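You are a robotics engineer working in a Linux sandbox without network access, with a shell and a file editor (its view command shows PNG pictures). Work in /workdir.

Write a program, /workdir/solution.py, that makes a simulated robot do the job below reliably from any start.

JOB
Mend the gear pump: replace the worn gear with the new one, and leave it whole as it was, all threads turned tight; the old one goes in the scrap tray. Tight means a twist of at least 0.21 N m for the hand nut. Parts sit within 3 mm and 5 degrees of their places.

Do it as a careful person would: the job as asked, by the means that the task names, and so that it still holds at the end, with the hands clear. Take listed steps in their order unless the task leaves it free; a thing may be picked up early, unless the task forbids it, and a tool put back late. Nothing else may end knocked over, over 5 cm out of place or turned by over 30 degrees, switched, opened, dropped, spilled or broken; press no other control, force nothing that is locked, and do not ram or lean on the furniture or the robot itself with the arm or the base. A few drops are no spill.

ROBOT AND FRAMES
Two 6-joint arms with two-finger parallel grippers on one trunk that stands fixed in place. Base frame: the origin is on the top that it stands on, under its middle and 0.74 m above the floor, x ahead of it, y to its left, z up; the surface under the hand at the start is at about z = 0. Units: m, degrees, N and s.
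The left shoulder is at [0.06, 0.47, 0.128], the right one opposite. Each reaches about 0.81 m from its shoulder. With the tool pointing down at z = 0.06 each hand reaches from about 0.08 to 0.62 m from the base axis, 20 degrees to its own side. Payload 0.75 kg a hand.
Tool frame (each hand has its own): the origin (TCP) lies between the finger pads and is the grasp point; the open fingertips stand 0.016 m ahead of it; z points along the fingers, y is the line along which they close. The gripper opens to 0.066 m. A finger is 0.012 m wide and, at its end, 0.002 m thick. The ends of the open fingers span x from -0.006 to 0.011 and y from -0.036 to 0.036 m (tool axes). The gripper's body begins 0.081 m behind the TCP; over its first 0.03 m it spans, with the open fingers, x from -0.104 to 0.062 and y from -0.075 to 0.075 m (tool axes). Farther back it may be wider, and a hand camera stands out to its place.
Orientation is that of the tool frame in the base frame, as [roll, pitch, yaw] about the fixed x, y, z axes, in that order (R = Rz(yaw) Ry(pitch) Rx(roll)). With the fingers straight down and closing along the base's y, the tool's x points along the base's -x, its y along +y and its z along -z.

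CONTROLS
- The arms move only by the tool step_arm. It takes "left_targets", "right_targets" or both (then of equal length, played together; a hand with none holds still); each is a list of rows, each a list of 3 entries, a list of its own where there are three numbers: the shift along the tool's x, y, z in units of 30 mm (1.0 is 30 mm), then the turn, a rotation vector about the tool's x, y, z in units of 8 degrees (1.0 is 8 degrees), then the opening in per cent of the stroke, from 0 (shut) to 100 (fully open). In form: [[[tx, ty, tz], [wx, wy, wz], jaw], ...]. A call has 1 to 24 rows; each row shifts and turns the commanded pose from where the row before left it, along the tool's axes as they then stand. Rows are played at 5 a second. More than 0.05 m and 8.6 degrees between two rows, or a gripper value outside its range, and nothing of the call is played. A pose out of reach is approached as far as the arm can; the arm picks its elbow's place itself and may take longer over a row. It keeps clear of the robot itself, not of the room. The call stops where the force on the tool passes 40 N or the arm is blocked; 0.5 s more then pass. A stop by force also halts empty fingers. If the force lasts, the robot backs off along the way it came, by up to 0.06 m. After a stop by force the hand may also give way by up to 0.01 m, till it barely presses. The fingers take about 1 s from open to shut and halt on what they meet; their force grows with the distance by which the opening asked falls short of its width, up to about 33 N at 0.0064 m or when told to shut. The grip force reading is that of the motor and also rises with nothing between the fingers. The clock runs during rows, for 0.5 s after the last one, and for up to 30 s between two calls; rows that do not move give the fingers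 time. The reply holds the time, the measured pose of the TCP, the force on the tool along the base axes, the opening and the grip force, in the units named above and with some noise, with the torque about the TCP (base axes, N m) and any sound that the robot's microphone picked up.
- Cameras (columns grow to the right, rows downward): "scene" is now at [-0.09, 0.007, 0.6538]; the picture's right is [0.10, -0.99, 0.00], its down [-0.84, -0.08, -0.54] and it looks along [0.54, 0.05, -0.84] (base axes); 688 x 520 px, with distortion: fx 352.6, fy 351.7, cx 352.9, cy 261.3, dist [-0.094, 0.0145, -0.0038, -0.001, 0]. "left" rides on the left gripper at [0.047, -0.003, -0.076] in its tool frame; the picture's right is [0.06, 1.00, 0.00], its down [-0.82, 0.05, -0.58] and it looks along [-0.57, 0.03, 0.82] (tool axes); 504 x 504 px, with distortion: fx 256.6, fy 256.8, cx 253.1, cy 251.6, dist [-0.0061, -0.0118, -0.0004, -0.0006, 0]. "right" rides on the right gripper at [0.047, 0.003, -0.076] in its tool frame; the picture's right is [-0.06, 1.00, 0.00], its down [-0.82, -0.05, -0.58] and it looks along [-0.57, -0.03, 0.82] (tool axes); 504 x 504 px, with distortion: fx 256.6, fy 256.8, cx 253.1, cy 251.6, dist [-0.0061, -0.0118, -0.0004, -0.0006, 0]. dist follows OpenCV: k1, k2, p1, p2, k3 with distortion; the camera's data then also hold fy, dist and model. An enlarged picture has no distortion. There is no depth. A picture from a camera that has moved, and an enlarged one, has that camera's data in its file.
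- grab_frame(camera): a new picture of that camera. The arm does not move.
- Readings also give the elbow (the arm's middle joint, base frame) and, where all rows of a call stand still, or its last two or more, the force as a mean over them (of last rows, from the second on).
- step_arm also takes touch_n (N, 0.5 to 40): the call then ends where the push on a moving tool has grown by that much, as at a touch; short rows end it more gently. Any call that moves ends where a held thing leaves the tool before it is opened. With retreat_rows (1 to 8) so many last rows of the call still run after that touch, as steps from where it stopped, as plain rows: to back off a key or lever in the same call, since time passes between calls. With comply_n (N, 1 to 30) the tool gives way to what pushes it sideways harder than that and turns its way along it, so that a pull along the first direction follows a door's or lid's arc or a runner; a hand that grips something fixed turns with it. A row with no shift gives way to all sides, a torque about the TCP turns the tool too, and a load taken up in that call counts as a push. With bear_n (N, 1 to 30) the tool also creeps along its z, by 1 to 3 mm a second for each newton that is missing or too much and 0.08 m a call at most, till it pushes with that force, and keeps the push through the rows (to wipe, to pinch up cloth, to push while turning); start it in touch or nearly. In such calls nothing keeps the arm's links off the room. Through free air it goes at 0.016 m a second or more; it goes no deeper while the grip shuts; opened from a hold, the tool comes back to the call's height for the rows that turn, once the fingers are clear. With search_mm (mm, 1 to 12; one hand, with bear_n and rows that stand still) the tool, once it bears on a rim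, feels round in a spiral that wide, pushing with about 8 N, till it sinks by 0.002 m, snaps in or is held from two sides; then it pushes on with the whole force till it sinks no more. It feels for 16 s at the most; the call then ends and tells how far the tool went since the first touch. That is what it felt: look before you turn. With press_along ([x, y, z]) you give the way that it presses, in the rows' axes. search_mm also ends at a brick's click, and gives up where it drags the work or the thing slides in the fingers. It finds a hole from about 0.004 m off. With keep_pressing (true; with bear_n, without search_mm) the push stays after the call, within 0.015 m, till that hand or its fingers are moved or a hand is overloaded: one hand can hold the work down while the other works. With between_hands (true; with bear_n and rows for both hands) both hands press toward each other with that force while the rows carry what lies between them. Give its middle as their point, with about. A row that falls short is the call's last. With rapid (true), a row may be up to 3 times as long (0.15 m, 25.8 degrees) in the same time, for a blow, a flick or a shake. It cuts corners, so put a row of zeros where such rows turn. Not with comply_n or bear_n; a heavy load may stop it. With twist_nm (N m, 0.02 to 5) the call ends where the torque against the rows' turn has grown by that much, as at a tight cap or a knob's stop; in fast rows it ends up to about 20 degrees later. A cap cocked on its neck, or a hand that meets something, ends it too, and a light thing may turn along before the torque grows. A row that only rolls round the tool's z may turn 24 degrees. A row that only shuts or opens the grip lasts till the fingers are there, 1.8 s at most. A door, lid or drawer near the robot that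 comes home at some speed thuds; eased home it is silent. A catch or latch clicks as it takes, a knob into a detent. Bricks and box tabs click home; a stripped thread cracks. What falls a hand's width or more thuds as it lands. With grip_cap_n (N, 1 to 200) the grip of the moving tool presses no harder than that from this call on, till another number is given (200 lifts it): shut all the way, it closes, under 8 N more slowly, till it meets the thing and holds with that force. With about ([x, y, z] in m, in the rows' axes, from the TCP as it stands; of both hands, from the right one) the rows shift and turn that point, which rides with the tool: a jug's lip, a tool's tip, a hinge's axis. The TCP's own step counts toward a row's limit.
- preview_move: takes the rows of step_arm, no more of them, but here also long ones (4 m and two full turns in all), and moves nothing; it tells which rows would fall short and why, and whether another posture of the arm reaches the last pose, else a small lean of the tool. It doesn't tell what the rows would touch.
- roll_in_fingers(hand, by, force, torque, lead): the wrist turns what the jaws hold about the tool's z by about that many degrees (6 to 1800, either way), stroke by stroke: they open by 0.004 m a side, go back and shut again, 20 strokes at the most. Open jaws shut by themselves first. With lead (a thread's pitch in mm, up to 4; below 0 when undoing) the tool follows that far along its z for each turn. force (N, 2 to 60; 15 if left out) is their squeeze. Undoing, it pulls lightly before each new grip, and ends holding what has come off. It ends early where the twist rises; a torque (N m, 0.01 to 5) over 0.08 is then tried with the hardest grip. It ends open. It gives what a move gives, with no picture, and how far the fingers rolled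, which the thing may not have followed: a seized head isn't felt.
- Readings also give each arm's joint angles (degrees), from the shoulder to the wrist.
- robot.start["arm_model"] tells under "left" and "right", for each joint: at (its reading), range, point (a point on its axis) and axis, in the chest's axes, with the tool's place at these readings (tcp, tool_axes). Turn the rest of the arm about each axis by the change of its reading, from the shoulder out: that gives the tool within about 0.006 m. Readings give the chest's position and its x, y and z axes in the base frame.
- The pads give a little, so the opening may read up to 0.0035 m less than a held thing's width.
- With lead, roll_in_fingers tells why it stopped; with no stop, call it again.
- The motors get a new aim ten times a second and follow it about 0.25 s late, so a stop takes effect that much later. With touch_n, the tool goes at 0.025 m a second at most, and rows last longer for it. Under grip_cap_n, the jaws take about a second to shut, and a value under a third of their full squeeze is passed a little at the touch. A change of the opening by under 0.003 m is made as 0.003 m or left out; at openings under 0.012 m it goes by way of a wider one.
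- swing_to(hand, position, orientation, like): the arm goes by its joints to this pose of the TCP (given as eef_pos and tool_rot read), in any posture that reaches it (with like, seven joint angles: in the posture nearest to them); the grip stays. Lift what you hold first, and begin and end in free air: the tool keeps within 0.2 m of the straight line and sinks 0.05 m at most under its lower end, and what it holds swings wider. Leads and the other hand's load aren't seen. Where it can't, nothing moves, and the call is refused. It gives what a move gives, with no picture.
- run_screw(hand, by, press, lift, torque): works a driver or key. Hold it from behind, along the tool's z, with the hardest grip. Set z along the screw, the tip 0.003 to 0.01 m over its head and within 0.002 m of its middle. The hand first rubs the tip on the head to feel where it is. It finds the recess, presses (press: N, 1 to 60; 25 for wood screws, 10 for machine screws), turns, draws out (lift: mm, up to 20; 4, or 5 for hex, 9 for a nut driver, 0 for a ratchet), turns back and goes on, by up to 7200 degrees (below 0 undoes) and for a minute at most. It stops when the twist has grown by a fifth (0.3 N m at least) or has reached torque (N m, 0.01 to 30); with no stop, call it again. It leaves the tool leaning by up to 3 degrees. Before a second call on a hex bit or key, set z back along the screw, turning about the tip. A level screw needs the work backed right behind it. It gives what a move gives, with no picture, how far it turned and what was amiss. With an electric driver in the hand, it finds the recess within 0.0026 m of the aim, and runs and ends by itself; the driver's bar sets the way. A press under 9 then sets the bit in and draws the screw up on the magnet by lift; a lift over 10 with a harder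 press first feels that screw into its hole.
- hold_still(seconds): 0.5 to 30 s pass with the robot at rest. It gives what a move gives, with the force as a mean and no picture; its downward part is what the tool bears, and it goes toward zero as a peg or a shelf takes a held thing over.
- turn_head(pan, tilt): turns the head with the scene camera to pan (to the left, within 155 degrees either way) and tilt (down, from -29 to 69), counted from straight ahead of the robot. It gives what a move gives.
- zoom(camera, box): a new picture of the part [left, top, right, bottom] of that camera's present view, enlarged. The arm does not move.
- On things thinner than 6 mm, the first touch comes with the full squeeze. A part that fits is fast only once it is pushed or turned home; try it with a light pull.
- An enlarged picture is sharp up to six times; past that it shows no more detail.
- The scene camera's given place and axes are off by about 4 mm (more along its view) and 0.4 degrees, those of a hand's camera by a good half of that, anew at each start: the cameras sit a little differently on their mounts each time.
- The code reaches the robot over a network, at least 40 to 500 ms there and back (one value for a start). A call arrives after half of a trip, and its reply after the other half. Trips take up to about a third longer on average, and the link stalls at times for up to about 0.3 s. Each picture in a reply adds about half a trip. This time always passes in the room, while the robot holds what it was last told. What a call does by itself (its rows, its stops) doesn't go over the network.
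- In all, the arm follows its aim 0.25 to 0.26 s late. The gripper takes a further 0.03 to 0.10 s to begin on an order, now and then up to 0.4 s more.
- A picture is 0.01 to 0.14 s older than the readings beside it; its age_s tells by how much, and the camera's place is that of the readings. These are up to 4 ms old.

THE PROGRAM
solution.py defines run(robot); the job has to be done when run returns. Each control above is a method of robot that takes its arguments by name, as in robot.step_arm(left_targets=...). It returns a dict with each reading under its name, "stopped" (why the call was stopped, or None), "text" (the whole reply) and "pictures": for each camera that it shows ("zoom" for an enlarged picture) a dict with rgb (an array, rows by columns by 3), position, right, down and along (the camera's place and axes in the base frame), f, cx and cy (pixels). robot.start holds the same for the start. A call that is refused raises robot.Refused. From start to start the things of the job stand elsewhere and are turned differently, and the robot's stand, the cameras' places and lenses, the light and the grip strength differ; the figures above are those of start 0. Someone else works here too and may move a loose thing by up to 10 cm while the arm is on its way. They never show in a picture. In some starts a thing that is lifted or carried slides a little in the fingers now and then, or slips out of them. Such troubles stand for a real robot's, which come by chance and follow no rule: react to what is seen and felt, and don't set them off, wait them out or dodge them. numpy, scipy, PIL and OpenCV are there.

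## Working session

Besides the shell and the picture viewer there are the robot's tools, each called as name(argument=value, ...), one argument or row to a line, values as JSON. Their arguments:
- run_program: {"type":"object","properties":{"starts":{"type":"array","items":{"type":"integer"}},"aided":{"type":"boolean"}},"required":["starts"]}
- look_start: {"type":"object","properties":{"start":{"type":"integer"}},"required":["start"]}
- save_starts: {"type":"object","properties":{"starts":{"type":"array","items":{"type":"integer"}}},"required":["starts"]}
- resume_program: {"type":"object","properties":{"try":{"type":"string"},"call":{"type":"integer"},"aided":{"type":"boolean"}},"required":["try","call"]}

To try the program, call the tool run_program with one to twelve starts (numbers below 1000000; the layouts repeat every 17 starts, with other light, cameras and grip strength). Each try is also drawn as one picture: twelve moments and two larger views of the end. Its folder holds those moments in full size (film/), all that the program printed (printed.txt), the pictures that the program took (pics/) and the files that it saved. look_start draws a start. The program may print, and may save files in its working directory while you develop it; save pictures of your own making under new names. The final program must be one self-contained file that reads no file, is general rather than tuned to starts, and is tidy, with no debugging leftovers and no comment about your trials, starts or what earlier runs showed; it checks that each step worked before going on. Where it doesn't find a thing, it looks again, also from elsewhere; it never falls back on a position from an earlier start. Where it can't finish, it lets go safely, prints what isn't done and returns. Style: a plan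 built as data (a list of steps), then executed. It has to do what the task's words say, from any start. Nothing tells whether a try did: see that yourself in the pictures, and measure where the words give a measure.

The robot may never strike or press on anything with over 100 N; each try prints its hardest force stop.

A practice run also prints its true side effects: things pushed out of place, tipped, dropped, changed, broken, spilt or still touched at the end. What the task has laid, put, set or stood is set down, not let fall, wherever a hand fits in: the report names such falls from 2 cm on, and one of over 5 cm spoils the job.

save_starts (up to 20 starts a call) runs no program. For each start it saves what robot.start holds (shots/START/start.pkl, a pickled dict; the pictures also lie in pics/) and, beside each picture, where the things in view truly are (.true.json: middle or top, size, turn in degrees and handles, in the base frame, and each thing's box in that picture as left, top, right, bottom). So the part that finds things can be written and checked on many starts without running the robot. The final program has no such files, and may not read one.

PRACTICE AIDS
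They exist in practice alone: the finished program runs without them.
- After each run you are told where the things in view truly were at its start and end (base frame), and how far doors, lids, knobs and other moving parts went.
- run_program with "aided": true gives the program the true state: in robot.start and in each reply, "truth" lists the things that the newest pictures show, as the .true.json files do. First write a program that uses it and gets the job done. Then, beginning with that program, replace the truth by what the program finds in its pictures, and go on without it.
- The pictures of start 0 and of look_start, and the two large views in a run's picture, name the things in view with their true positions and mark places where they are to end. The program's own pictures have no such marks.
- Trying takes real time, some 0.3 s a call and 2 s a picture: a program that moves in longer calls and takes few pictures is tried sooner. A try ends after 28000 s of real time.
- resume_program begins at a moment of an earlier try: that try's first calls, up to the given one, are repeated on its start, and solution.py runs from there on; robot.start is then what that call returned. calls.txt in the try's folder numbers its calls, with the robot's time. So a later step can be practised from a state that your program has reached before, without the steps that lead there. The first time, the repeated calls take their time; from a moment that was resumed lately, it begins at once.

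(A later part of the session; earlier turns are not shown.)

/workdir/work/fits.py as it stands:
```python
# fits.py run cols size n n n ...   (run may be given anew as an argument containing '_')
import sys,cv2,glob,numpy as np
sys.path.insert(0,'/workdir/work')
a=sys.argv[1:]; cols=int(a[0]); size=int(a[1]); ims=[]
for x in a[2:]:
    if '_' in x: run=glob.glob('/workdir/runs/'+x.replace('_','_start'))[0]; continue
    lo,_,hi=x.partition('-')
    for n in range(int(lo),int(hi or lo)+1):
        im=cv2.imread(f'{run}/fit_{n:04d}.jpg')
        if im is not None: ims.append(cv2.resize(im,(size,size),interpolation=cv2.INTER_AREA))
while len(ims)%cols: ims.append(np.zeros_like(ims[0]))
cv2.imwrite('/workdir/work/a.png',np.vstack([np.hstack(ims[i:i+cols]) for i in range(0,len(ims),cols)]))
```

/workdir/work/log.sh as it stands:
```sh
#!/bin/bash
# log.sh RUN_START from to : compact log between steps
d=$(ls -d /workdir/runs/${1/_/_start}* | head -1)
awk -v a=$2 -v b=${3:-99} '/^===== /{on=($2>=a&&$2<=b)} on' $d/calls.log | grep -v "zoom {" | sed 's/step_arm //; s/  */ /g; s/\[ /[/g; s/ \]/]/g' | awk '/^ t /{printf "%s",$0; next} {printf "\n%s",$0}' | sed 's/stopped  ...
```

```bash
cd /workdir; work/log.sh 016_1 3 4 | grep -v "TRUE hand nut \[[0-9]" | tail -62 | cut -c1-230
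```

```text
60 rows 1 d [-0.29 1.53 -2.05] w [-0.23 1.76 -0.74] jaw 35.4 t 132.5 (380) F [10.5 -10.1 0.1] M [0.19 0.23 -0.02] open 35.7 grip 0.1 q5 -163.9 tip [-44.88 0.54 87.33] yaw -121.7 tilt [0.44 0.33]
61 rows 1 d [0.21 0.12 0.53] w [-0.23 -0.09 0.28] jaw 35.4 t 133.5 (382) F [7.3 -7.8 -0.9] M [0.16 0.26 0.06] open 35.7 grip 0.1 q5 -163.7 tip [-45.14 1.58 87.02] yaw -121.7 tilt [0.32 0.16]
62 rows 17 d [-0.24 0.08 1.38] w [0.4 -1.05 -329.15] jaw 0.0 t 137.9 (398) F [1.9 0.3 0.7] M [-0.2 -0.12 -0.08] open 28.7 grip 33.1 q5 164.3 tip [-43.68 0.64 88.69] yaw -153.6 tilt [0.74 0.12]
 > stroke
63 rows 17 d [-1.4 -1.5 -1.58] w [-0.05 -0.5 329.86] jaw 35.4 t 142.3 (408) F [2.7 -0.6 -2.8] M [0. -0.1 0.] open 35.7 grip 0.1 q5 -164.3 tip [-41.48 0.67 90.12] yaw -122.0 tilt [1.1 0.72]
64 rows 1 d [0.27 3.25 2.75] w [-0.63 0.8 -1.08] jaw 35.4 t 143.3 (411) F [6.3 -6.5 3.] M [0.26 0.1 -0.08] open 35.7 grip 0.0 q5 -163.9 tip [-45.51 1.07 89.41] yaw -121.7 tilt [0.27 0.44]
65 rows 17 d [0.78 -1.38 -3.66] w [0.26 -0.54 -328.93] jaw 0.0 t 147.9 (426) F [0.4 2.6 0.2] M [-0.42 0.12 -0.04] open 28.7 grip 33.3 q5 164.5 tip [-43.86 0.78 90.64] yaw -152.9 tilt [0.75 0.58]
 > stroke
66 rows 17 d [-1.74 -1.02 -1.07] w [-0.2 -0.61 329.55] jaw 35.4 t 152.3 (438) F [1.1 -1.6 -0.9] M [-0.02 0.05 0.03] open 35.7 grip 0.0 q5 -164.1 tip [-42.24 0.28 91.96] yaw -121.4 tilt [1.04 1.02]
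67 rows 1 d [0.64 1.72 -0.91] w [-0.17 2.08 -0.93] jaw 35.4 t 153.3 (440) F [10.1 -10.3 0.2] M [0.17 0.22 0.01] open 35.7 grip 0.0 q5 -163.4 tip [-45.01 -0.46 90.3] yaw -121.2 tilt [0.2 -0.]
68 rows 17 d [1.12 -0.95 1.2] w [0.21 -1.07 -328.58] jaw 0.0 t 157.7 (453) F [1.4 0.1 0.2] M [-0.27 0.06 -0.06] open 28.7 grip 32.5 q5 164.0 tip [-44.64 0.17 91.87] yaw -153.7 tilt [0.53 0.12]
 > stroke
69 rows 17 d [-1.06 0.31 -1.46] w [-0.24 -0.48 329.87] jaw 35.4 t 162.2 (464) F [2.6 -2.1 0.1] M [0.1 0.07 -0.06] open 35.7 grip 0.1 q5 -164.3 tip [-42.78 -0.02 93.16] yaw -121.9 tilt [0.92 0.62]
70 rows 1 d [-0.61 2.56 2.91] w [-0.4 0.84 -0.84] jaw 35.4 t 163.2 (466) F [7.3 -7.4 2.4] M [0.25 0.15 -0.04] open 35.7 grip 0.1 q5 -164.2 tip [-45.4 0.95 91.27] yaw -122.0 tilt [0.24 0.35]
71 rows 17 d [0.87 -1.27 -2.53] w [0.21 -0.6 -329.05] jaw 0.0 t 167.7 (478) F [4.7 -2.3 -0.1] M [-0.34 -0.08 -0.06] open 28.3 grip 32.4 q5 164.0 tip [-44.65 0.22 92.65] yaw -153.6 tilt [0.45 0.3]
72 rows 4 d [0.6 -1.09 -14.11] w [0.12 0.62 0.82] jaw 0.0 t 169.3 (483) F [0.5 -1.4 -29.5] M [-0.35 -0.18 0.03] open 28.0 grip 32.9 q5 163.7 tip [-43.79 0.69 94.84] yaw -153.6 tilt [0.85 0.68]
 > stroke
73 rows 17 d [-2.37 0.22 10.63] w [-0.46 -1.43 328.73] jaw 35.4 t 173.5 (493) F [1.1 0.9 -2.8] M [-0.3 -0.14 0.04] open 35.0 grip 0.1 q5 -164.2 tip [-41.63 1.09 95.97] yaw -121.5 tilt [1.31 1.2]
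74 rows 1 d [0.5 2.06 3.45] w [-0.13 1.79 -0.76] jaw 35.4 t 174.6 (496) F [9.1 -9.7 0.3] M [0.23 0.15 -0.05] open 35.0 grip 0.1 q5 -163.9 tip [-44.69 0.94 91.38] yaw -121.7 tilt [0.36 0.38]
75 rows 1 d [2.94 0.27 -2.38] w [-0.14 0.49 -0.19] jaw 35.4 t 175.6 (499) F [2.1 -1.7 -5.7] M [-0.1 0.01 -0.02] open 35.0 grip 0.0 q5 -163.7 tip [-44.46 1.62 90.78] yaw -121.7 tilt [0.43 0.33]
76 rows 17 d [-3.29 -1.04 2.6] w [0.32 -1.45 -328.45] jaw 0.0 t 180.0 (512) F [6.9 -3.6 2.2] M [-0.36 0.11 -0.01] open 28.7 grip 33.5 q5 163.9 tip [-42.97 1.03 92.59] yaw -153.7 tilt [1.01 0.54]
77 rows 4 d [-0.08 -1.26 -14.58] w [0.03 0.2 0.7] jaw 0.0 t 181.7 (517) F [0.5 1.7 -29.5] M [-0.37 -0.11 0.03] open 28.7 grip 32.8 q5 164.2 tip [-42.12 1.65 94.93] yaw -153.5 tilt [1.46 0.74]
PRINT step 3 unscrew the right nut ok call 77 t 181.7 real 517
PRINT checkpoint 4 at call 77
===== 4 set the right nut aside
 > take
78 rows 6 d [-1.28 0.9 -19.4] w [-0.02 -0.42 -0.01] jaw 0.0 t 183.9 (523) F [0.8 -1. -0.3] M [0.13 0.04 -0.05] open 0.0 grip 25.6 q5 164.5 tip [-42.46 1.83 113.3] yaw -153.4 tilt [1.74 0.86]
 STOP row 5 (left hand): the held thing left the tool
PRINT set the right nut aside: row 5 (left hand): the held thing left the tool
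 > recover
 > let_go
79 rows 3 d [-0.07 0.16 -1.43] w [0.2 0.83 0.23] jaw 35.4 t 185.7 (527) F [6.4 -7.2 3.8] M [0.15 0.25 0.01] open 35.0 grip 0.1 q5 164.7 tip [-43.02 1.39 113.02] yaw -153.3 tilt [1.58 0.69]
80 rows 1 d [1.45 -0.22 -7.4] w [0.25 0.75 -0.07] jaw 35.4 t 186.7 (529) F [0.8 -0.9 -9.1] M [-0.28 -0.14 0.01] open 35.0 grip 0.0 q5 164.8 tip [-42.44 2.1 113.09] yaw -153.3 tilt [1.76 0.77]
 > take
 > locate
 > travel
81 rows 16 d [-3.32 1.31 -31.79] w [-1.75 -2.1 222.1] jaw 35.4 t 190.8 (536) F [1.2 -0.8 -9.1] M [-0.23 -0.22 0.02] open 35.0 grip 0.1 q5 -57.7 tip [-44.38 1.11 143.21] yaw -15.6 tilt [0.44 0.18]
 fit 16 PUMP sup 0.99 n 68 [0.14 0.07 0.43] yaw -0.0 tilt [-0.01 -0.03] off [0.14 0.07 0.43 0.03 -0.01 -0.01]
 fit 17 NUT sup 0.13 n 12 [-45.88 0.04 102.46] yaw -0.1 tilt [-0.02 -0.41] off [0.12 0.04 -1.2 0.41 -0.02 -0.13]
 recognise right nut False
 TRUE hand nut [-115. -1. 9.] yaw -258.0 tilt 0 [0.0, 0.017]
 TRUE hand nut [-46. -0. 88.] yaw -200.0 tilt 0 [0.08, 0.097]
 fit 18 NUT sup 0.94 n 89 [-45.52 -0.22 81.26] yaw 0.8 tilt [0.17 -0.32] off [0.48 -0.22 -2.74 0.32 0.17 0.75]
 recognise right nut True
 TRUE hand nut [-115. -1. 9.] yaw -258.0 tilt 0 [0.0, 0.017]
 TRUE hand nut [-46. -0. 88.] yaw -200.0 tilt 0 [0.08, 0.097]
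 > reach_round
85 rows 3 d [1.75 1.62 49.8] w [0.91 0.38 -0.75] jaw 35.4 t 193.9 (544) F [0.1 -1.2 6.5] M [0.24 0.16 -0.03] open 35.0 grip 0.1 q5 -57.8 tip [-45.27 -1.66 108.54] yaw -15.3 tilt [-0.4 -0.37]
 fit 19 PUMP sup 0.98 n 48 [0.02 0.06 -0.07] yaw 0.0 tilt [0. -0.02] off [0.02 0.06 -0.07 0.02 0. 0.05]
 fit 20 NUT sup 0.92 n 87 [-45.39 0.06 81.19] yaw 0.7 tilt [-0.15 -0.42] off [0.61 0.06 -0.07 0.42 -0.15 0.69]
 recognise right nut True
 TRUE hand nut [-115. -1. 9.] yaw -258.0 tilt 0 [0.0, 0.017]
 TRUE hand nut [-46. -0. 88.] yaw -200.0 tilt 0 [0.08, 0.097]
88 rows 4 d [-1.9 -0.98 20.04] w [0. 0.12 0.24] jaw 35.4 t 196.7 (551) F [0.6 -0.1 6.1] M [0.26 0.15 -0.07] open 35.0 grip 0.2 q5 -57.6 tip [-46.01 0.25 89.22] yaw -15.4 tilt [-0.71 -0.59]
89 rows 1 d [0.51 3.36 -5.17] w [-0. 0.13 -0.19] jaw 35.4 t 197.7 (554) F [-9. 7.9 -2.9] M [-0.25 -0.19 0.01] open 35.0 grip 0.1 q5 -57.4 tip [-45.05 0.53 89.64] yaw -15.2 tilt [-0.15 -0.14]
 > close_on
90 rows 3 d [0.03 -1.76 -2.58] w [-1. -0.64 0.38] jaw 0.0 t 199.3 (558) F [5.8 -6.7 3.3] M [0.33 0.26 -0.01] open 28.7 grip 32.7 q5 -57.5 tip [-45.42 0.04 89.77] yaw -15.2 tilt [-0.37 -0.17]
91 rows 7 d [-1.64 0.7 -34.74] w [-1.1 -0.83 0.05] jaw 0.0 t 202.0 (565) F [1.1 -1.4 2.6] M [0.29 0.13 -0.01] open 0.0 grip 26.0 q5 -57.5 tip [-43.98 0.61 116.77] yaw -15.2 tilt [-0.69 -0.6]
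 STOP row 7 (left hand): the held thing left the tool
PRINT set the right nut aside: row 7 (left hand): the held thing left the tool
PRINT step 4 set the right nut aside FAILED call 91 t 202.0 real 565
```

```bash
cd /workdir; work/log.sh 016_12 3 4 | grep -v "TRUE hand nut \[[0-9]" | sed -n '/^6[6-9] rows/,$p' | head -60 | cut -c1-230
```

```text
66 rows 17 d [-0.33 -0.61 -0.86] w [-0.08 0.02 329.72] jaw 35.4 t 165.0 (424) F [1.1 -2.1 -0.6] M [-0.01 0.07 0.04] open 35.1 grip 0.1 q5 -164.4 tip [-45.14 0.32 90.14] yaw -139.2 tilt [0.02 0.55]
67 rows 17 d [-0.41 0.19 0.29] w [-0.12 -0.2 -330.12] jaw 0.0 t 169.5 (435) F [2.7 -4.3 6.7] M [-0.08 -0.2 -0.11] open 28.1 grip 33.0 q5 163.7 tip [-44.9 -1.16 91.2] yaw -170.9 tilt [-0.2 0.41]
 > stroke
68 rows 17 d [-0.18 -0.78 -0.87] w [-0.1 0.09 329.81] jaw 35.4 t 174.0 (446) F [2.8 -6.4 1.9] M [0.19 0.18 0.04] open 35.1 grip 0.1 q5 -164.4 tip [-44.84 0.56 91.18] yaw -138.9 tilt [-0.18 0.77]
69 rows 1 d [3.5 3.12 1.74] w [0.68 0.63 -0.87] jaw 35.4 t 175.1 (448) F [-0.9 6.7 0.6] M [0.41 0.27 0.03] open 35.1 grip 0.0 q5 -163.5 tip [-46.26 0.76 91.19] yaw -138.9 tilt [-0.03 0.08]
70 rows 17 d [-3.1 -1.36 -2.03] w [-0.23 -0.26 -328.35] jaw 0.0 t 179.6 (461) F [-1. 2.3 -0.2] M [0.01 0.03 0.02] open 28.1 grip 33.1 q5 163.6 tip [-45.39 -1.03 91.91] yaw -171.6 tilt [-0.19 -0.2]
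71 rows 4 d [0.21 -2.16 -12.44] w [0.34 0.88 1.11] jaw 0.0 t 181.3 (467) F [0.4 -1.6 -9.7] M [-0.43 -0.27 -0.07] open 28.1 grip 33.4 q5 163.3 tip [-45.05 -0.99 95.42] yaw -171.8 tilt [0.15 0.07]
PRINT step 3 unscrew the right nut ok call 71 t 181.3 real 467
PRINT checkpoint 4 at call 71
===== 4 set the right nut aside
 > take
72 rows 6 d [-0.34 -1.07 -19.31] w [-0.12 -0.35 -0.05] jaw 0.0 t 183.6 (472) F [0.8 0.2 1.2] M [0.17 0.18 0.03] open 0.0 grip 24.9 q5 163.2 tip [-44.2 -0.86 110.87] yaw -171.9 tilt [0.32 0.15]
 STOP row 6 (left hand): the held thing left the tool
PRINT set the right nut aside: row 6 (left hand): the held thing left the tool
 > recover
 > let_go
73 rows 3 d [1.4 -1. -3.42] w [0.37 0.96 -0.22] jaw 35.4 t 185.6 (476) F [3.5 -7.8 1.2] M [0.4 0.14 0.03] open 35.1 grip 0.0 q5 163.2 tip [-45.28 -1.34 110.88] yaw -171.9 tilt [-0.05 -0.02]
74 rows 1 d [1.43 -1.03 -10.99] w [0.39 1.23 -0.14] jaw 35.4 t 186.7 (478) F [0.2 0.1 -8.8] M [-0.37 -0.17 -0.05] open 35.1 grip 0.1 q5 163.5 tip [-45.88 -1.69 116.32] yaw -171.6 tilt [-0.51 -0.28]
 > take
 > locate
 > travel
75 rows 15 d [0.71 1.79 -30.] w [-0.1 0.14 202.29] jaw 35.4 t 190.6 (487) F [1.1 -0.6 -8.5] M [-0.42 -0.16 0.02] open 35.1 grip 0.1 q5 -38.7 tip [-45.8 -0.26 146.18] yaw -13.9 tilt [-0.03 0.12]
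 fit 15 PUMP sup 0.99 n 111 [-0.06 0.3 -0.15] yaw -0.1 tilt [0.11 -0.05] off [-0.06 0.3 -0.15 0.05 0.11 -0.1]
 fit 16 NUT sup 0.15 n 14 [-45.7 -0.15 98.71] yaw 0.1 tilt [1.22 -0.59] off [0.3 -0.15 -3.26 0.59 1.22 0.1]
 recognise right nut False
 TRUE hand nut [-46. -0. 91.] yaw -36.0 tilt 0 [0.083, 0.1]
 fit 17 NUT sup 0.87 n 83 [-45.65 0.06 83.84] yaw -0.2 tilt [0.11 -0.08] off [0.35 0.06 -0.16 0.08 0.11 -0.25]
 recognise right nut True
 TRUE hand nut [-46. -0. 91.] yaw -36.0 tilt 0 [0.083, 0.1]
 > reach_round
79 rows 3 d [-1.69 -2.99 46.08] w [0.44 0.71 1.38] jaw 35.4 t 194.1 (495) F [1.8 -1.2 6.] M [0.4 0.17 0.1] open 35.1 grip 0.1 q5 -39.2 tip [-47.21 -1.19 114.67] yaw -14.8 tilt [-0.51 -0.49]
 fit 18 PUMP sup 0.98 n 40 [0.21 -0. -0.05] yaw -0.0 tilt [-0.05 -0.01] off [0.21 -0. -0.05 0.01 -0.05 -0.03]
 fit 19 NUT sup 0.85 n 81 [-45.68 0.11 83.56] yaw -0.4 tilt [-0.04 -0.15] off [0.32 0.11 -0.29 0.15 -0.04 -0.36]
 recognise right nut True
 TRUE hand nut [-46. -0. 91.] yaw -36.0 tilt 0 [0.083, 0.1]
82 rows 1 d [0.29 2.01 -3.15] w [0.36 -0.02 -1.73] jaw 35.4 t 196.4 (502) F [-3.2 6.2 -2.6] M [-0.37 -0.27 -0.11] open 35.1 grip 0.0 q5 -38.5 tip [-47.05 -0.35 112.85] yaw -13.8 tilt [-0.65 -0.26]
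83 rows 4 d [0.37 -2.99 24.87] w [0.09 0.13 1.55] jaw 35.4 t 198.1 (506) F [0.1 -1.2 6.6] M [0.38 0.26 0.08] open 35.1 grip 0.0 q5 -39.2 tip [-46.35 -0.41 92.77] yaw -14.6 tilt [-0.52 -0.26]
84 rows 1 d [-1.85 1.14 -4.06] w [0.09 0. -0.76] jaw 35.4 t 199.1 (508) F [-4.6 10.8 -2.9] M [-0.39 -0.16 -0.05] open 35.1 grip 0.1 q5 -38.8 tip [-45.61 -0.18 92.19] yaw -14.2 tilt [0.08 0.04]
 > close_on
85 rows 3 d [0.83 0.06 -3.76] w [-0.6 -0.76 -0.12] jaw 0.0 t 200.8 (512) F [1.7 -2.5 -0.1] M [0.22 -0.02 -0.01] open 28.3 grip 32.7 q5 -38.8 tip [-46.04 0.11 92.51] yaw -14.2 tilt [-0.02 0.06]
86 rows 6 d [0. 2.74 -31.39] w [-0.81 -0.88 -0.26] jaw 0.0 t 203.0 (520) F [-1.6 0.8 -9.1] M [-0.41 -0.27 -0.08] open 28.3 grip 33.1 q5 -39.0 tip [-46.79 -0.2 118.11] yaw -14.4 tilt [-0.68 -0.25]
 > check_grip
 fit 20 NUT sup 0.92 n 71 [-46.67 -0.58 109.63] yaw -14.6 tilt [0.7 0.14] off [0.45 -0.54 0.15 -0. -0.01 -0.21]
 recognise right nut True
 TRUE hand nut [-47. -1. 117.] yaw -36.0 tilt 1 [0.109, 0.126]
 > free_spot
 > lay_down
 > travel
89 rows 9 d [-58.82 7.63 90.12] w [0.7 0.38 -14.25] jaw 0.0 t 207.1 (535) F [2.4 -2.7 6.2] M [0.36 0.21 -0.02] open 28.3 grip 33.6 q5 -20.8 tip [-108.07 -6.47 43.63] yaw 0.8 tilt [-1.5 -0.37]
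 > check_grip
 fit 21 NUT sup 0.96 n 74 [-107.44 -6.54 34.09] yaw 0.7 tilt [1.33 0.33] off [-0.15 0.1 -0.37 0. -0. 0.13]
 recognise right nut True
 TRUE hand nut [-108. -5. 40.] yaw -20.0 tilt 1 [0.031, 0.049]
91 rows 5 d [1.83 -3.47 22.41] w [0.31 0.85 0.34] jaw 0.0 t 209.8 (544) F [1.5 -2.5 6.] M [0.41 0.24 0.08] open 28.3 grip 33.3 q5 -20.1 tip [-107.02 -4.05 20.71] yaw 0.9 tilt [-0.84 -0.34]
92 {'touch_n': 8} rows 11 d [1.24 0.8 24.36] w [0.5 -0.05 0.25] jaw 0.0 t 212.1 (550) F [-1.1 4.3 -1.5] M [-0.5 -0.06 0.06] open 28.3 grip 32.9 q5 -20.5 tip [-106.68 -4.57 11.12] yaw 0.9 tilt [-0.85 -0.19]
 STOP row 7 (left hand): the force on the tool changed by as much as was asked
 > let_go
93 rows 3 d [-1.93 1.44 -3.42] w [-0.3 -0.69 -0.11] jaw 43.4 t 213.7 (555) F [-4.7 8. -3.4] M [-0.44 -0.27 -0.01] open 43.5 grip 0.1 q5 -20.8 tip [-105.75 -4.43 11.75] yaw 0.8 tilt [-0.57 0.13]
94 rows 4 d [-1.73 4.02 -48.1] w [-0.37 -0.65 -0.39] jaw 43.4 t 215.4 (558) F [-1.9 0.1 -8.6] M [-0.41 -0.18 -0.04] open 43.5 grip 0.0 q5 -21.1 tip [-105.84 -4.97 51.89] yaw 0.7 tilt [-0.26 0.34]
 fit 22 NUT sup 0.98 n 93 [-105.33 -3.98 2.33] yaw 0.6 tilt [0.09 0.23] off [0.15 0.72 -0.14 -0.08 -0.42 -0.31]
```

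```bash
cd /workdir; work/log.sh 016_3 10 10 | grep -v -E "TRUE drive|recognise.*True" | sed -n '/close_on/,$p' | cut -c1-200; work/log.sh 016_12 8 8 | grep -E "fit|recog" | grep -v PUMP| head -12
```

```text
 > close_on
190 rows 3 d [-2.45 3.49 -10.36] w [-1.14 -0.89 0.29] jaw 0.0 t 317.1 (877) F [3.7 -2.9 0.6] M [-0.11 -0.34 -0.03] open 10.6 grip 33.8 q5 -77.1 tip [43.22 -94.07 37.42] yaw -15.5 tilt [-0.32 0.23]
191 rows 4 d [-1.53 6.23 -30.29] w [-1.59 -0.4 -0.2] jaw 0.0 t 318.6 (881) F [-0.4 -0.6 -9.8] M [-0.12 -0.36 0.] open 10.6 grip 33.0 q5 -77.1 tip [42.12 -95.04 64.] yaw -15.5 tilt [-0.84 -0.45]
 > check_grip
 fit 58 GEAR sup 1.00 n 124 [46.18 -97.51 26.72] yaw -0.4 tilt [0.68 1.34] off [0.75 -0.49 -0.04 -0.64 -0.11 0.28]
 TRUE new gear [43. -96. 52.] yaw -1.0 tilt 1 [0.026, 0.077]
 > seat_for
 > travel
193 rows 11 d [-76.49 -79.46 -78.54] w [2.03 -0.87 -18.63] jaw 0.0 t 322.0 (891) F [10. -8.9 0.5] M [-0.22 -0.31 -0.05] open 10.6 grip 33.1 q5 -40.0 tip [-21.23 -3.24 146.9] yaw 2.5 tilt [-0.75 0.44]
 > check_grip
 fit 59 GEAR sup 0.98 n 122 [-16.52 -3.36 109.03] yaw 17.7 tilt [0.4 0.37] off [-0.2 0.16 -0.49 0.05 0.12 0.03]
 TRUE new gear [-17. -3. 133.] yaw 18.0 tilt 0 [0.108, 0.159]
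 fit 60 PUMP sup 0.97 n 245 [0.07 0. 0.04] yaw -0.1 tilt [0.05 0.05] off [0.07 0. 0.04 -0.05 0.05 -0.06]
 fit 61 GEAR sup 0.93 n 196 [15.34 0.41 15.12] yaw -0.0 tilt [0.06 0.05] off [-0.06 0.41 -0.43 -0.05 0.06 -0.]
 > seat_for
197 rows 7 d [1.4 -7.39 67.28] w [0.9 1.71 37.35] jaw 0.0 t 325.3 (903) F [0.8 -1. 6.6] M [0.26 0.2 0.05] open 10.6 grip 32.9 q5 -74.8 tip [-19.28 1.94 87.84] yaw -33.6 tilt [0.54 0.35]
198 rows 3 d [-0.51 -0.79 5.01] w [0.36 -0.94 -1.] jaw 0.0 t 326.6 (906) F [-0.8 0.3 4.5] M [0.12 0.12 -0.03] open 10.6 grip 33.1 q5 -75.6 tip [-19.99 4.1 82.94] yaw -33.4 tilt [-0.25 1.21]
 fit 62 PUMP sup 0.95 n 240 [-0.29 0.07 -0.17] yaw 0.0 tilt [0.12 -0.01] off [-0.29 0.07 -0.17 0.01 0.12 0.04]
 > check_grip
 fit 63 GEAR sup 0.98 n 121 [-16.06 1.57 44.77] yaw -18.2 tilt [0.25 -0.29] off [-0.05 0.02 -0.37 -0.01 -0.09 0.07]
 TRUE new gear [-16. 2. 69.] yaw -18.0 tilt 1 [0.044, 0.095]
201 rows 1 d [1.64 0.9 0.54] w [-0.25 0.71 -0.36] jaw 0.0 t 328.2 (912) F [-1.7 2. 3.] M [0.13 0.17 -0.01] open 10.6 grip 32.5 q5 -74.9 tip [-18.08 3.22 81.33] yaw -33.1 tilt [0.38 1.09]
202 rows 1 d [-3.15 0.92 -4.54] w [-0.67 -0.97 0.63] jaw 0.0 t 329.1 (915) F [3.4 -4.2 0.3] M [0.21 0.07 -0.03] open 10.6 grip 33.0 q5 -75.5 tip [-20.13 4.15 81.23] yaw -33.5 tilt [-0.02 1.23]
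203 rows 1 d [3.35 0.59 -1.1] w [-0.38 0.66 -0.71] jaw 0.0 t 329.9 (917) F [8.1 -8.7 -0.2] M [0.25 0.34 0.] open 10.6 grip 33.0 q5 -75.1 tip [-18.46 2.11 81.17] yaw -33.3 tilt [0.3 0.78]
204 rows 1 d [-3.01 -0.38 0.32] w [0.23 -0.63 0.19] jaw 0.0 t 330.8 (919) F [5.4 -6.9 0.8] M [0.31 0.13 -0.02] open 10.6 grip 32.8 q5 -75.4 tip [-19.82 3.51 80.99] yaw -33.2 tilt [-0.07 1.14]
205 rows 1 d [1.71 0.85 -0.96] w [-0.16 0.53 -0.14] jaw 0.0 t 331.7 (922) F [0.3 0. -5.5] M [-0.34 -0.2 0.01] open 10.6 grip 33.1 q5 -75.0 tip [-18.96 3.2 81.11] yaw -33.0 tilt [0.1 1.03]
 > lower_to
206 {'touch_n': 22} rows 4 d [0.04 -4.19 16.71] w [1.35 0.14 0.79] jaw 0.0 t 333.3 (926) F [2.7 -2.9 6.9] M [0.22 0.23 0.05] open 10.6 grip 32.6 q5 -75.4 tip [-18.2 3.16 71.67] yaw -33.4 tilt [0.3 1.1
 > check_grip
 fit 64 GEAR sup 1.00 n 125 [-14.65 0.25 33.64] yaw -18.3 tilt [-0.16 -0.17] off [-0.54 -0.31 -0.22 -0.02 0.05 -0.07]
 TRUE new gear [-15. -0. 59.] yaw -18.0 tilt 0 [0.033, 0.084]
 > lower_to
208 {'touch_n': 22} rows 6 d [-0.41 -1.28 19.48] w [-0.03 -0.08 -0.71] jaw 0.0 t 335.7 (935) F [4. -2.1 11.1] M [0.17 0.2 0.06] open 10.6 grip 33.0 q5 -74.8 tip [-18.72 2.96 52.9] yaw -32.8 tilt [0.21
 > check_grip
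 fit 65 GEAR sup 1.00 n 15 [-14.59 0.05 15.12] yaw -17.7 tilt [-0.48 -0.11] off [-0.02 -0.08 -0.02 0.16 -0.28 -0.]
 recognise new gear False
 TRUE new gear [-15. -0. 40.] yaw -18.0 tilt 0 [0.015, 0.065]
 fit 66 GEAR sup 0.45 n 54 [-13.11 -0.04 16.77] yaw -18.8 tilt [-1.57 -0.54] off [-3.34 1.57 1.17 2.68 5.6 -1.1]
 recognise new gear False
 TRUE new gear [-15. -0. 40.] yaw -18.0 tilt 0 [0.015, 0.065]
PRINT put in the new gear: the held part is not where it should be
 > recover
 > take
211 rows 9 d [-1.27 10.32 -58.12] w [-3.07 -0.65 -0.37] jaw 0.0 t 339.3 (950) F [0. 0.7 -9.8] M [-0.23 -0.28 0.] open 10.6 grip 33.0 q5 -74.8 tip [-19.73 2.86 97.51] yaw -33.1 tilt [-0.54 0.25]
 > check_grip
 fit 67 GEAR sup 0.98 n 123 [-16.2 -0.57 59.82] yaw -18.0 tilt [0.6 0.58] off [-0.09 -0.16 0.09 0.06 0.03 -0.04]
 TRUE new gear [-16. -0. 84.] yaw -18.0 tilt 1 [0.059, 0.109]
 > seat_for
 > travel
213 rows 6 d [0.72 0.25 -43.57] w [1.45 0.5 0.21] jaw 0.0 t 341.5 (957) F [-0.9 -0.5 -9.4] M [-0.22 -0.29 -0.03] open 10.6 grip 32.5 q5 -74.9 tip [-18.51 4.08 142.58] yaw -33.3 tilt [0.4 1.17]
 > check_grip
 fit 68 GEAR sup 0.97 n 121 [-14.64 1.3 104.93] yaw -18.2 tilt [-0.13 -0.39] off [-0.4 -0.23 0.04 -0.01 0.24 0.07]
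 TRUE new gear [-14. 1. 129.] yaw -18.0 tilt 1 [0.104, 0.154]
 fit 69 PUMP sup 0.98 n 324 [-0.53 -0.11 0.05] yaw -0.0 tilt [0.08 0.02] off [-0.53 -0.11 0.05 -0.02 0.08 -0.02]
 fit 70 GEAR sup 1.00 n 20 [15.38 0.04 15.63] yaw -4.5 tilt [-0.16 0.31] off [-0.02 0.04 0.33 -0.29 -0.18 0.04]
 recognise drive gear False
 fit 71 GEAR sup 0.99 n 208 [15.14 0.6 15.17] yaw 0.0 tilt [0.12 -0.2] off [-0.26 0.6 -3.13 0.2 0.12 0.04]
 > seat_for
218 rows 6 d [1.55 -1.83 68.53] w [1.43 -0.21 -36.3] jaw 0.0 t 345.3 (974) F [1. -0.1 6.] M [0.21 0.3 0.03] open 10.6 grip 33.3 q5 -39.0 tip [-18.28 1.74 84.33] yaw 3.5 tilt [-0.31 1.01]
219 rows 3 d [-2.96 1.71 1.7] w [-0.63 -0.16 1.34] jaw 0.0 t 346.5 (977) F [-2.3 4.8 2.1] M [0.24 0.31 0.1] open 10.6 grip 33.3 q5 -39.2 tip [-19.03 1.14 81.19] yaw 2.8 tilt [0.02 0.83]
 fit 72 PUMP sup 0.98 n 201 [0.25 -0.22 -0.34] yaw -0.0 tilt [-0.04 -0.02] off [0.25 -0.22 -0.34 0.02 -0.04 -0.02]
 > check_grip
 fit 73 GEAR sup 0.99 n 124 [-14.14 1.25 43.72] yaw 17.8 tilt [-0.41 -0.18] off [-0.06 0.11 -0.38 0.08 -0.14 -0.14]
 TRUE new gear [-14. 1. 69.] yaw 18.0 tilt 0 [0.043, 0.094]
222 rows 1 d [1.71 -0.81 -2.58] w [-0.13 -0.74 -0.88] jaw 0.0 t 348.2 (984) F [4.7 -7.6 3.2] M [0.32 0.14 -0.03] open 10.6 grip 33.2 q5 -39.4 tip [-20.3 0.94 80.73] yaw 2.6 tilt [-0.31 0.61]
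223 rows 1 d [-2.64 2.93 -3.08] w [-0.43 -0.46 -0.49] jaw 0.0 t 349.1 (986) F [-5. 3.8 -6.3] M [-0.06 -0.21 -0.06] open 10.6 grip 33.0 q5 -39.1 tip [-20.25 0.44 81.22] yaw 3.2 tilt [-0.51 0.59]
224 rows 1 d [0.93 -0.79 4.55] w [0.53 0.92 0.87] jaw 0.0 t 349.9 (989) F [-6.4 5.7 -1.8] M [-0.13 -0.17 0.] open 10.6 grip 32.9 q5 -39.6 tip [-20.35 0.27 81.32] yaw 2.8 tilt [-0.53 0.7]
 > lower_to
225 {'touch_n': 22} rows 4 d [3.3 -3.24 12.87] w [0.28 0.49 -0.31] jaw 0.0 t 351.4 (993) F [2.1 -2.1 7.] M [0.28 0.26 -0.01] open 10.6 grip 33.4 q5 -39.6 tip [-19.77 0.71 72.3] yaw 2.8 tilt [-0.31 0.8
 > check_grip
 fit 74 GEAR sup 0.98 n 123 [-15.12 1.13 34.27] yaw 17.8 tilt [-0.08 -0.26] off [-0.3 0.3 -0.19 0.06 0.05 -0.03]
 TRUE new gear [-15. 1. 59.] yaw 18.0 tilt 0 [0.034, 0.084]
 > lower_to
227 {'touch_n': 22} rows 7 d [0.82 -0.94 19.56] w [0.07 -0.06 -0.02] jaw 0.0 t 353.9 (1002) F [1.8 -2.4 11.5] M [0.39 0.2 0.03] open 10.6 grip 33.2 q5 -39.6 tip [-19.8 -0.01 52.63] yaw 2.9 tilt [-0.37
 > check_grip
 fit 75 GEAR sup 1.00 n 15 [-14.82 0.33 14.93] yaw 17.8 tilt [-0.15 0.06] off [0.02 0.19 0.05 -0.17 -0.02 0.02]
 recognise new gear False
 TRUE new gear [-15. -0. 40.] yaw 18.0 tilt 0 [0.015, 0.065]
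 fit 76 GEAR sup 0.39 n 46 [-10.01 1.77 16.65] yaw 15.4 tilt [-4.75 -1.54] off [0.26 1.37 0.87 1.72 1.91 -2.39]
 recognise new gear False
 TRUE new gear [-15. -0. 40.] yaw 18.0 tilt 0 [0.015, 0.065]
PRINT put in the new gear: the held part is not where it should be
PRINT step 10 put in the new gear FAILED call 229 t 353.9 real 1007

 fit 45 GEAR sup 1.00 n 20 [-15.4 0.05 15.61] yaw 4.5 tilt [0.2 0.38] off [0.01 0.05 0.31 -0.36 0.23 -0.01]
 recognise worn gear False
 fit 46 GEAR sup 0.99 n 190 [-15.53 0.29 15.1] yaw -17.8 tilt [0.11 0.06] off [-0.22 0.24 -3.2 -0.09 0.09 0.17]
 recognise worn gear True
 fit 48 GEAR sup 0.44 n 92 [15.7 0.37 17.65] yaw -18.2 tilt [0.39 0.15] off [0.17 0.44 2.35 -0.26 0.33 -0.17]
 recognise drive gear False
 fit 49 GEAR sup 1.00 n 20 [15.46 0.07 17.01] yaw -0.0 tilt [0.4 0.51] off [0.06 0.07 -1.29 -0.51 0.4 -0.]
 recognise drive gear False
 fit 51 GEAR sup 1.00 n 20 [15.39 0.07 15.98] yaw 9.0 tilt [0.02 0.5] off [-0. 0.07 0.68 -0.49 0.1 -0.01]
 recognise worn gear False
 fit 52 GEAR sup 1.00 n 20 [15.45 0.08 17.05] yaw -0.0 tilt [0.3 0.62] off [0.05 0.08 -1.25 -0.62 0.3 0.]
 recognise worn gear False
```

```bash
cd /workdir; work/log.sh 016_1 3 3 | grep rows | head -14 | cut -c1-200;  work/log.sh 016_12 7 7 | grep -v -E "recognise.*True|TRUE hand" | cut -c1-200; python3 work/fits.py 4 420 016_12 23-44
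```

```text
42 rows 9 d [69.4 -13.94 -69.33] w [-0.08 -0.84 14.52] jaw 35.4 t 100.4 (235) F [9.1 -11.7 2.3] M [0.25 0.16 -0.04] open 35.0 grip 0.0 q5 -57.0 tip [-45.77 -0.02 130.93] yaw -14.8 tilt [1.11 0.84]
45 rows 2 d [3.25 0.56 32.97] w [0.78 0.72 -0.06] jaw 35.4 t 102.8 (242) F [0.4 -1.7 6.] M [0.19 0.21 0.05] open 35.0 grip 0.1 q5 -57.6 tip [-44.54 0.21 107.74] yaw -15.2 tilt [0.69 0.73]
48 rows 4 d [-1.14 0.01 20.06] w [-0.25 0.16 -0.18] jaw 35.4 t 105.5 (248) F [1.5 -0.7 5.6] M [0.12 0.26 0.01] open 35.0 grip 0.0 q5 -57.4 tip [-44.31 -0.24 87.22] yaw -15.2 tilt [0.92 0.59]
49 rows 1 d [-1.46 -0.75 -9.] w [-1.22 -1.36 0.07] jaw 35.4 t 106.5 (251) F [9.7 -8. -2.2] M [0.18 0.02 -0.05] open 35.0 grip 0.0 q5 -57.5 tip [-44.43 1.19 85.06] yaw -15.2 tilt [0.73 0.65]
50 rows 1 d [1.77 0.88 -0.1] w [-0.28 0.21 0.03] jaw 35.4 t 107.5 (253) F [9.6 -10.5 -0.1] M [0.19 0.27 0.08] open 35.0 grip 0.1 q5 -57.4 tip [-44.06 1.24 86.04] yaw -15.2 tilt [0.57 0.49]
51 rows 8 d [0.11 -0.67 1.39] w [1.24 0.68 107.48] jaw 35.4 t 109.9 (269) F [0.4 1.5 -2.5] M [-0.08 0.01 0.02] open 35.0 grip 0.0 q5 -164.0 tip [-42.44 2.1 88.32] yaw -121.8 tilt [1.15 0.81]
52 rows 1 d [0.02 1.52 7.13] w [-0.17 -0.04 -1.05] jaw 35.4 t 111.0 (271) F [2.3 -1.3 5.1] M [0.27 0.12 -0.09] open 35.0 grip 0.0 q5 -163.8 tip [-44.79 1.64 86.61] yaw -121.7 tilt [0.49 0.41]
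53 rows 1 d [0.37 -1.92 -0.02] w [0.17 0.16 0.18] jaw 35.4 t 112.0 (273) F [2. -3.5 4.9] M [0.28 0.16 -0.07] open 35.0 grip 0.0 q5 -164.0 tip [-44.3 1.03 86.02] yaw -121.7 tilt [0.5 0.41]
54 rows 17 d [0.02 0.81 -6.07] w [-0.04 -0.04 -329.19] jaw 0.0 t 116.4 (294) F [1.3 -0.4 -0.3] M [-0.24 -0.11 -0.05] open 28.7 grip 33.0 q5 164.2 tip [-43.52 0.75 87.27] yaw -153.4 tilt [0.9 0.52]
55 rows 17 d [-1.03 -0.67 -1.17] w [-0.2 -0.54 329.85] jaw 35.4 t 120.9 (325) F [-0.6 1.1 -2.2] M [-0.22 -0.12 0.04] open 35.7 grip 0.1 q5 -164.2 tip [-41.72 1.77 88.31] yaw -121.8 tilt [1.24 1.11]
56 rows 1 d [0.28 1.89 0.31] w [-0.28 1.75 -0.77] jaw 35.4 t 121.9 (327) F [9.3 -9.7 0.2] M [0.21 0.2 -0.06] open 35.7 grip 0.0 q5 -163.9 tip [-44.56 0.88 86.54] yaw -121.6 tilt [0.55 0.49]
57 rows 1 d [0.45 -0.16 -0.77] w [-0.13 0.24 0.32] jaw 35.4 t 122.9 (330) F [8.1 -9.8 0.1] M [0.15 0.28 0.02] open 35.7 grip 0.0 q5 -163.8 tip [-44.93 1.03 85.74] yaw -121.6 tilt [0.43 0.33]
58 rows 17 d [0.52 -0.01 1.69] w [0.27 -1.16 -329.23] jaw 0.0 t 127.3 (346) F [2.6 -2.3 1.] M [-0.19 -0.05 -0.08] open 28.7 grip 32.7 q5 164.1 tip [-44.41 0.11 87.12] yaw -153.6 tilt [0.66 0.3]
59 rows 17 d [-0.59 -1.12 -1.3] w [-0.14 -0.33 329.86] jaw 35.4 t 131.5 (378) F [-0.3 2.2 -2.1] M [-0.09 -0.01 0.02] open 35.7 grip 0.1 q5 -164.3 tip [-42.48 1.36 88.04] yaw -121.9 tilt [1.05 1.]

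===== 7 lift off the wear plate
 > take
 > locate
 > travel
138 rows 12 d [54.44 140.94 -42.93] w [-1.38 2.66 30.14] jaw 66.0 t 283.1 (767) F [0.2 -4.3 5.9] M [0.4 0.18 0.07] open 65.9 grip 0.1 q5 -28.4 tip [-5.93 -0.3 101.82] yaw 0.2 tilt [-0.95 -0.13]
 fit 37 PUMP sup 0.98 n 355 [0.14 0.05 0.22] yaw -0.0 tilt [0.01 -0.01] off [0.14 0.05 0.22 0.01 0.01 -0.01]
 fit 38 WEAR_PLATE sup 0.91 n 240 [0.17 0.04 48.65] yaw 0.0 tilt [0.05 0.04] off [0.17 0.04 0.65 -0.04 0.05 0.05]
 TRUE wear plate [0. -0. 52.] yaw -180.0 tilt 0 [0.048, 0.056]
 > reach_round
141 rows 3 d [0.64 -3.01 38.14] w [0.46 0.86 0.34] jaw 66.0 t 285.9 (773) F [1.3 -2.4 6.6] M [0.31 0.22 0.05] open 65.9 grip 0.2 q5 -28.2 tip [-4.59 0.12 65.21] yaw 0.4 tilt [-0.46 0.16]
 fit 39 PUMP sup 0.97 n 326 [-0.06 -0.03 0.08] yaw -0.0 tilt [0. -0.01] off [-0.06 -0.03 0.08 0.01 0. -0.01]
 fit 40 WEAR_PLATE sup 0.83 n 219 [0.02 0.07 48.44] yaw 0.0 tilt [0.14 0.07] off [0.02 0.07 -0.21 -0.07 0.14 0.03]
 TRUE wear plate [0. -0. 52.] yaw -180.0 tilt 0 [0.048, 0.056]
144 rows 1 d [-1.9 0.78 -4.61] w [-0.26 -0.21 0.38] jaw 66.0 t 288.3 (779) F [-2.9 6.8 -4.] M [-0.42 -0.17 0.04] open 65.9 grip 0.0 q5 -28.4 tip [-3.78 0.69 63.86] yaw 0.4 tilt [-0.16 0.26]
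145 rows 3 d [1.75 -1.82 19.] w [0.23 0.35 0.37] jaw 66.0 t 289.7 (782) F [2.3 -2. 6.7] M [0.34 0.26 0.08] open 65.9 grip 0.0 q5 -28.5 tip [-3.85 0.34 50.45] yaw 0.2 tilt [-0.04 0.29]
 > close_on
146 rows 3 d [-1.86 1.54 -6.8] w [-0.07 -1.05 -0.69] jaw 0.0 t 291.7 (789) F [3.5 -7.2 0.3] M [0.36 0.06 -0.02] open 47.7 grip 32.7 q5 -28.9 tip [-4.02 0.88 50.18] yaw -0.0 tilt [-0.15 0.48]
147 rows 13 d [-0.05 5.08 -65.47] w [-0.75 -0.83 -0.56] jaw 0.0 t 295.2 (802) F [1.2 -0.4 -9.6] M [-0.43 -0.11 -0.01] open 47.7 grip 32.4 q5 -28.8 tip [-3.37 -0.42 110.01] yaw 0.2 tilt [-0.2 0.42]
 > check_grip
 fit 41 WEAR_PLATE sup 0.97 n 284 [0.98 -0.52 108.64] yaw 0.3 tilt [0.09 0.07] off [0.48 0.16 0.65 -0.13 -0.21 0.2]
 TRUE wear plate [1. -1. 113.] yaw -180.0 tilt 0 [0.108, 0.117]
 > free_spot
 > lay_down
 > travel
150 rows 15 d [-28.41 -233.98 80.57] w [1.31 -1.65 0.55] jaw 0.0 t 300.3 (822) F [-0.5 -2.3 5.5] M [0.42 -0.05 0.03] open 47.7 grip 32.7 q5 17.8 tip [-37.17 224.32 36.23] yaw 0.4 tilt [-1.59 0.49]
 > check_grip
 fit 42 WEAR_PLATE sup 1.00 n 295 [-32.83 224.21 33.48] yaw 0.5 tilt [1.41 0.18] off [-0.38 -0.05 -0.75 -0.11 0.17 -0.04]
 TRUE wear plate [-33. 229. 39.] yaw -180.0 tilt 2 [0.033, 0.044]
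152 rows 5 d [3.56 0.76 19.74] w [0.22 1.13 -0.22] jaw 0.0 t 302.9 (833) F [-1.7 -2.9 5.1] M [0.4 -0.18 -0.01] open 47.7 grip 32.4 q5 17.4 tip [-33.47 223.75 16.45] yaw 0.7 tilt [-0.55 0.71]
153 {'touch_n': 8} rows 12 d [2.17 -4.58 24.99] w [0.16 0.1 1.04] jaw 0.0 t 305.8 (844) F [-1.2 1.7 -1.2] M [-0.59 -0.03 -0.06] open 47.7 grip 33.0 q5 17.1 tip [-32.83 226.16 1.18] yaw 0.1 tilt [-0.69
 STOP row 10 (left hand): the force on the tool changed by as much as was asked
 > let_go
154 rows 3 d [-1.78 -0.98 -1.54] w [-0.01 -0.75 0.21] jaw 66.0 t 307.5 (850) F [0.9 3.7 -3.6] M [-0.38 0.17 0.11] open 65.7 grip 0.0 q5 17.0 tip [-31.83 225.92 1.26] yaw 0.1 tilt [-0.39 0.72]
155 rows 4 d [-4.12 2.31 -43.7] w [-0.32 -0.88 -0.47] jaw 66.0 t 309.1 (854) F [0.8 0.2 -9.2] M [-0.35 0.2 0.01] open 65.7 grip 0.1 q5 17.1 tip [-30.53 225.12 39.16] yaw -0.2 tilt [-0.5 0.57]
 fit 43 WEAR_PLATE sup 1.00 n 320 [-27.95 226.32 -1.25] yaw 0.2 tilt [-0.32 0.11] off [0.17 0.25 -0.38 -0.21 -0.68 0.02]
 TRUE wear plate [-28. 231. 4.] yaw -180.0 tilt 0 [0.0, 0.008]
PRINT step 7 lift off the wear plate ok call 156 t 309.1 real 855
157 hold_still {'seconds': 0.5} t 311.3 (859) F [0.4 -0.4 -9.2] M [-0.39 0.22 0.04] open 65.7 grip 0.0 q5 17.1 tip [-31.24 225.03 40.24] yaw -0.2 tilt [-0.6 0.58]
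PRINT checkpoint 8 at call 157
```

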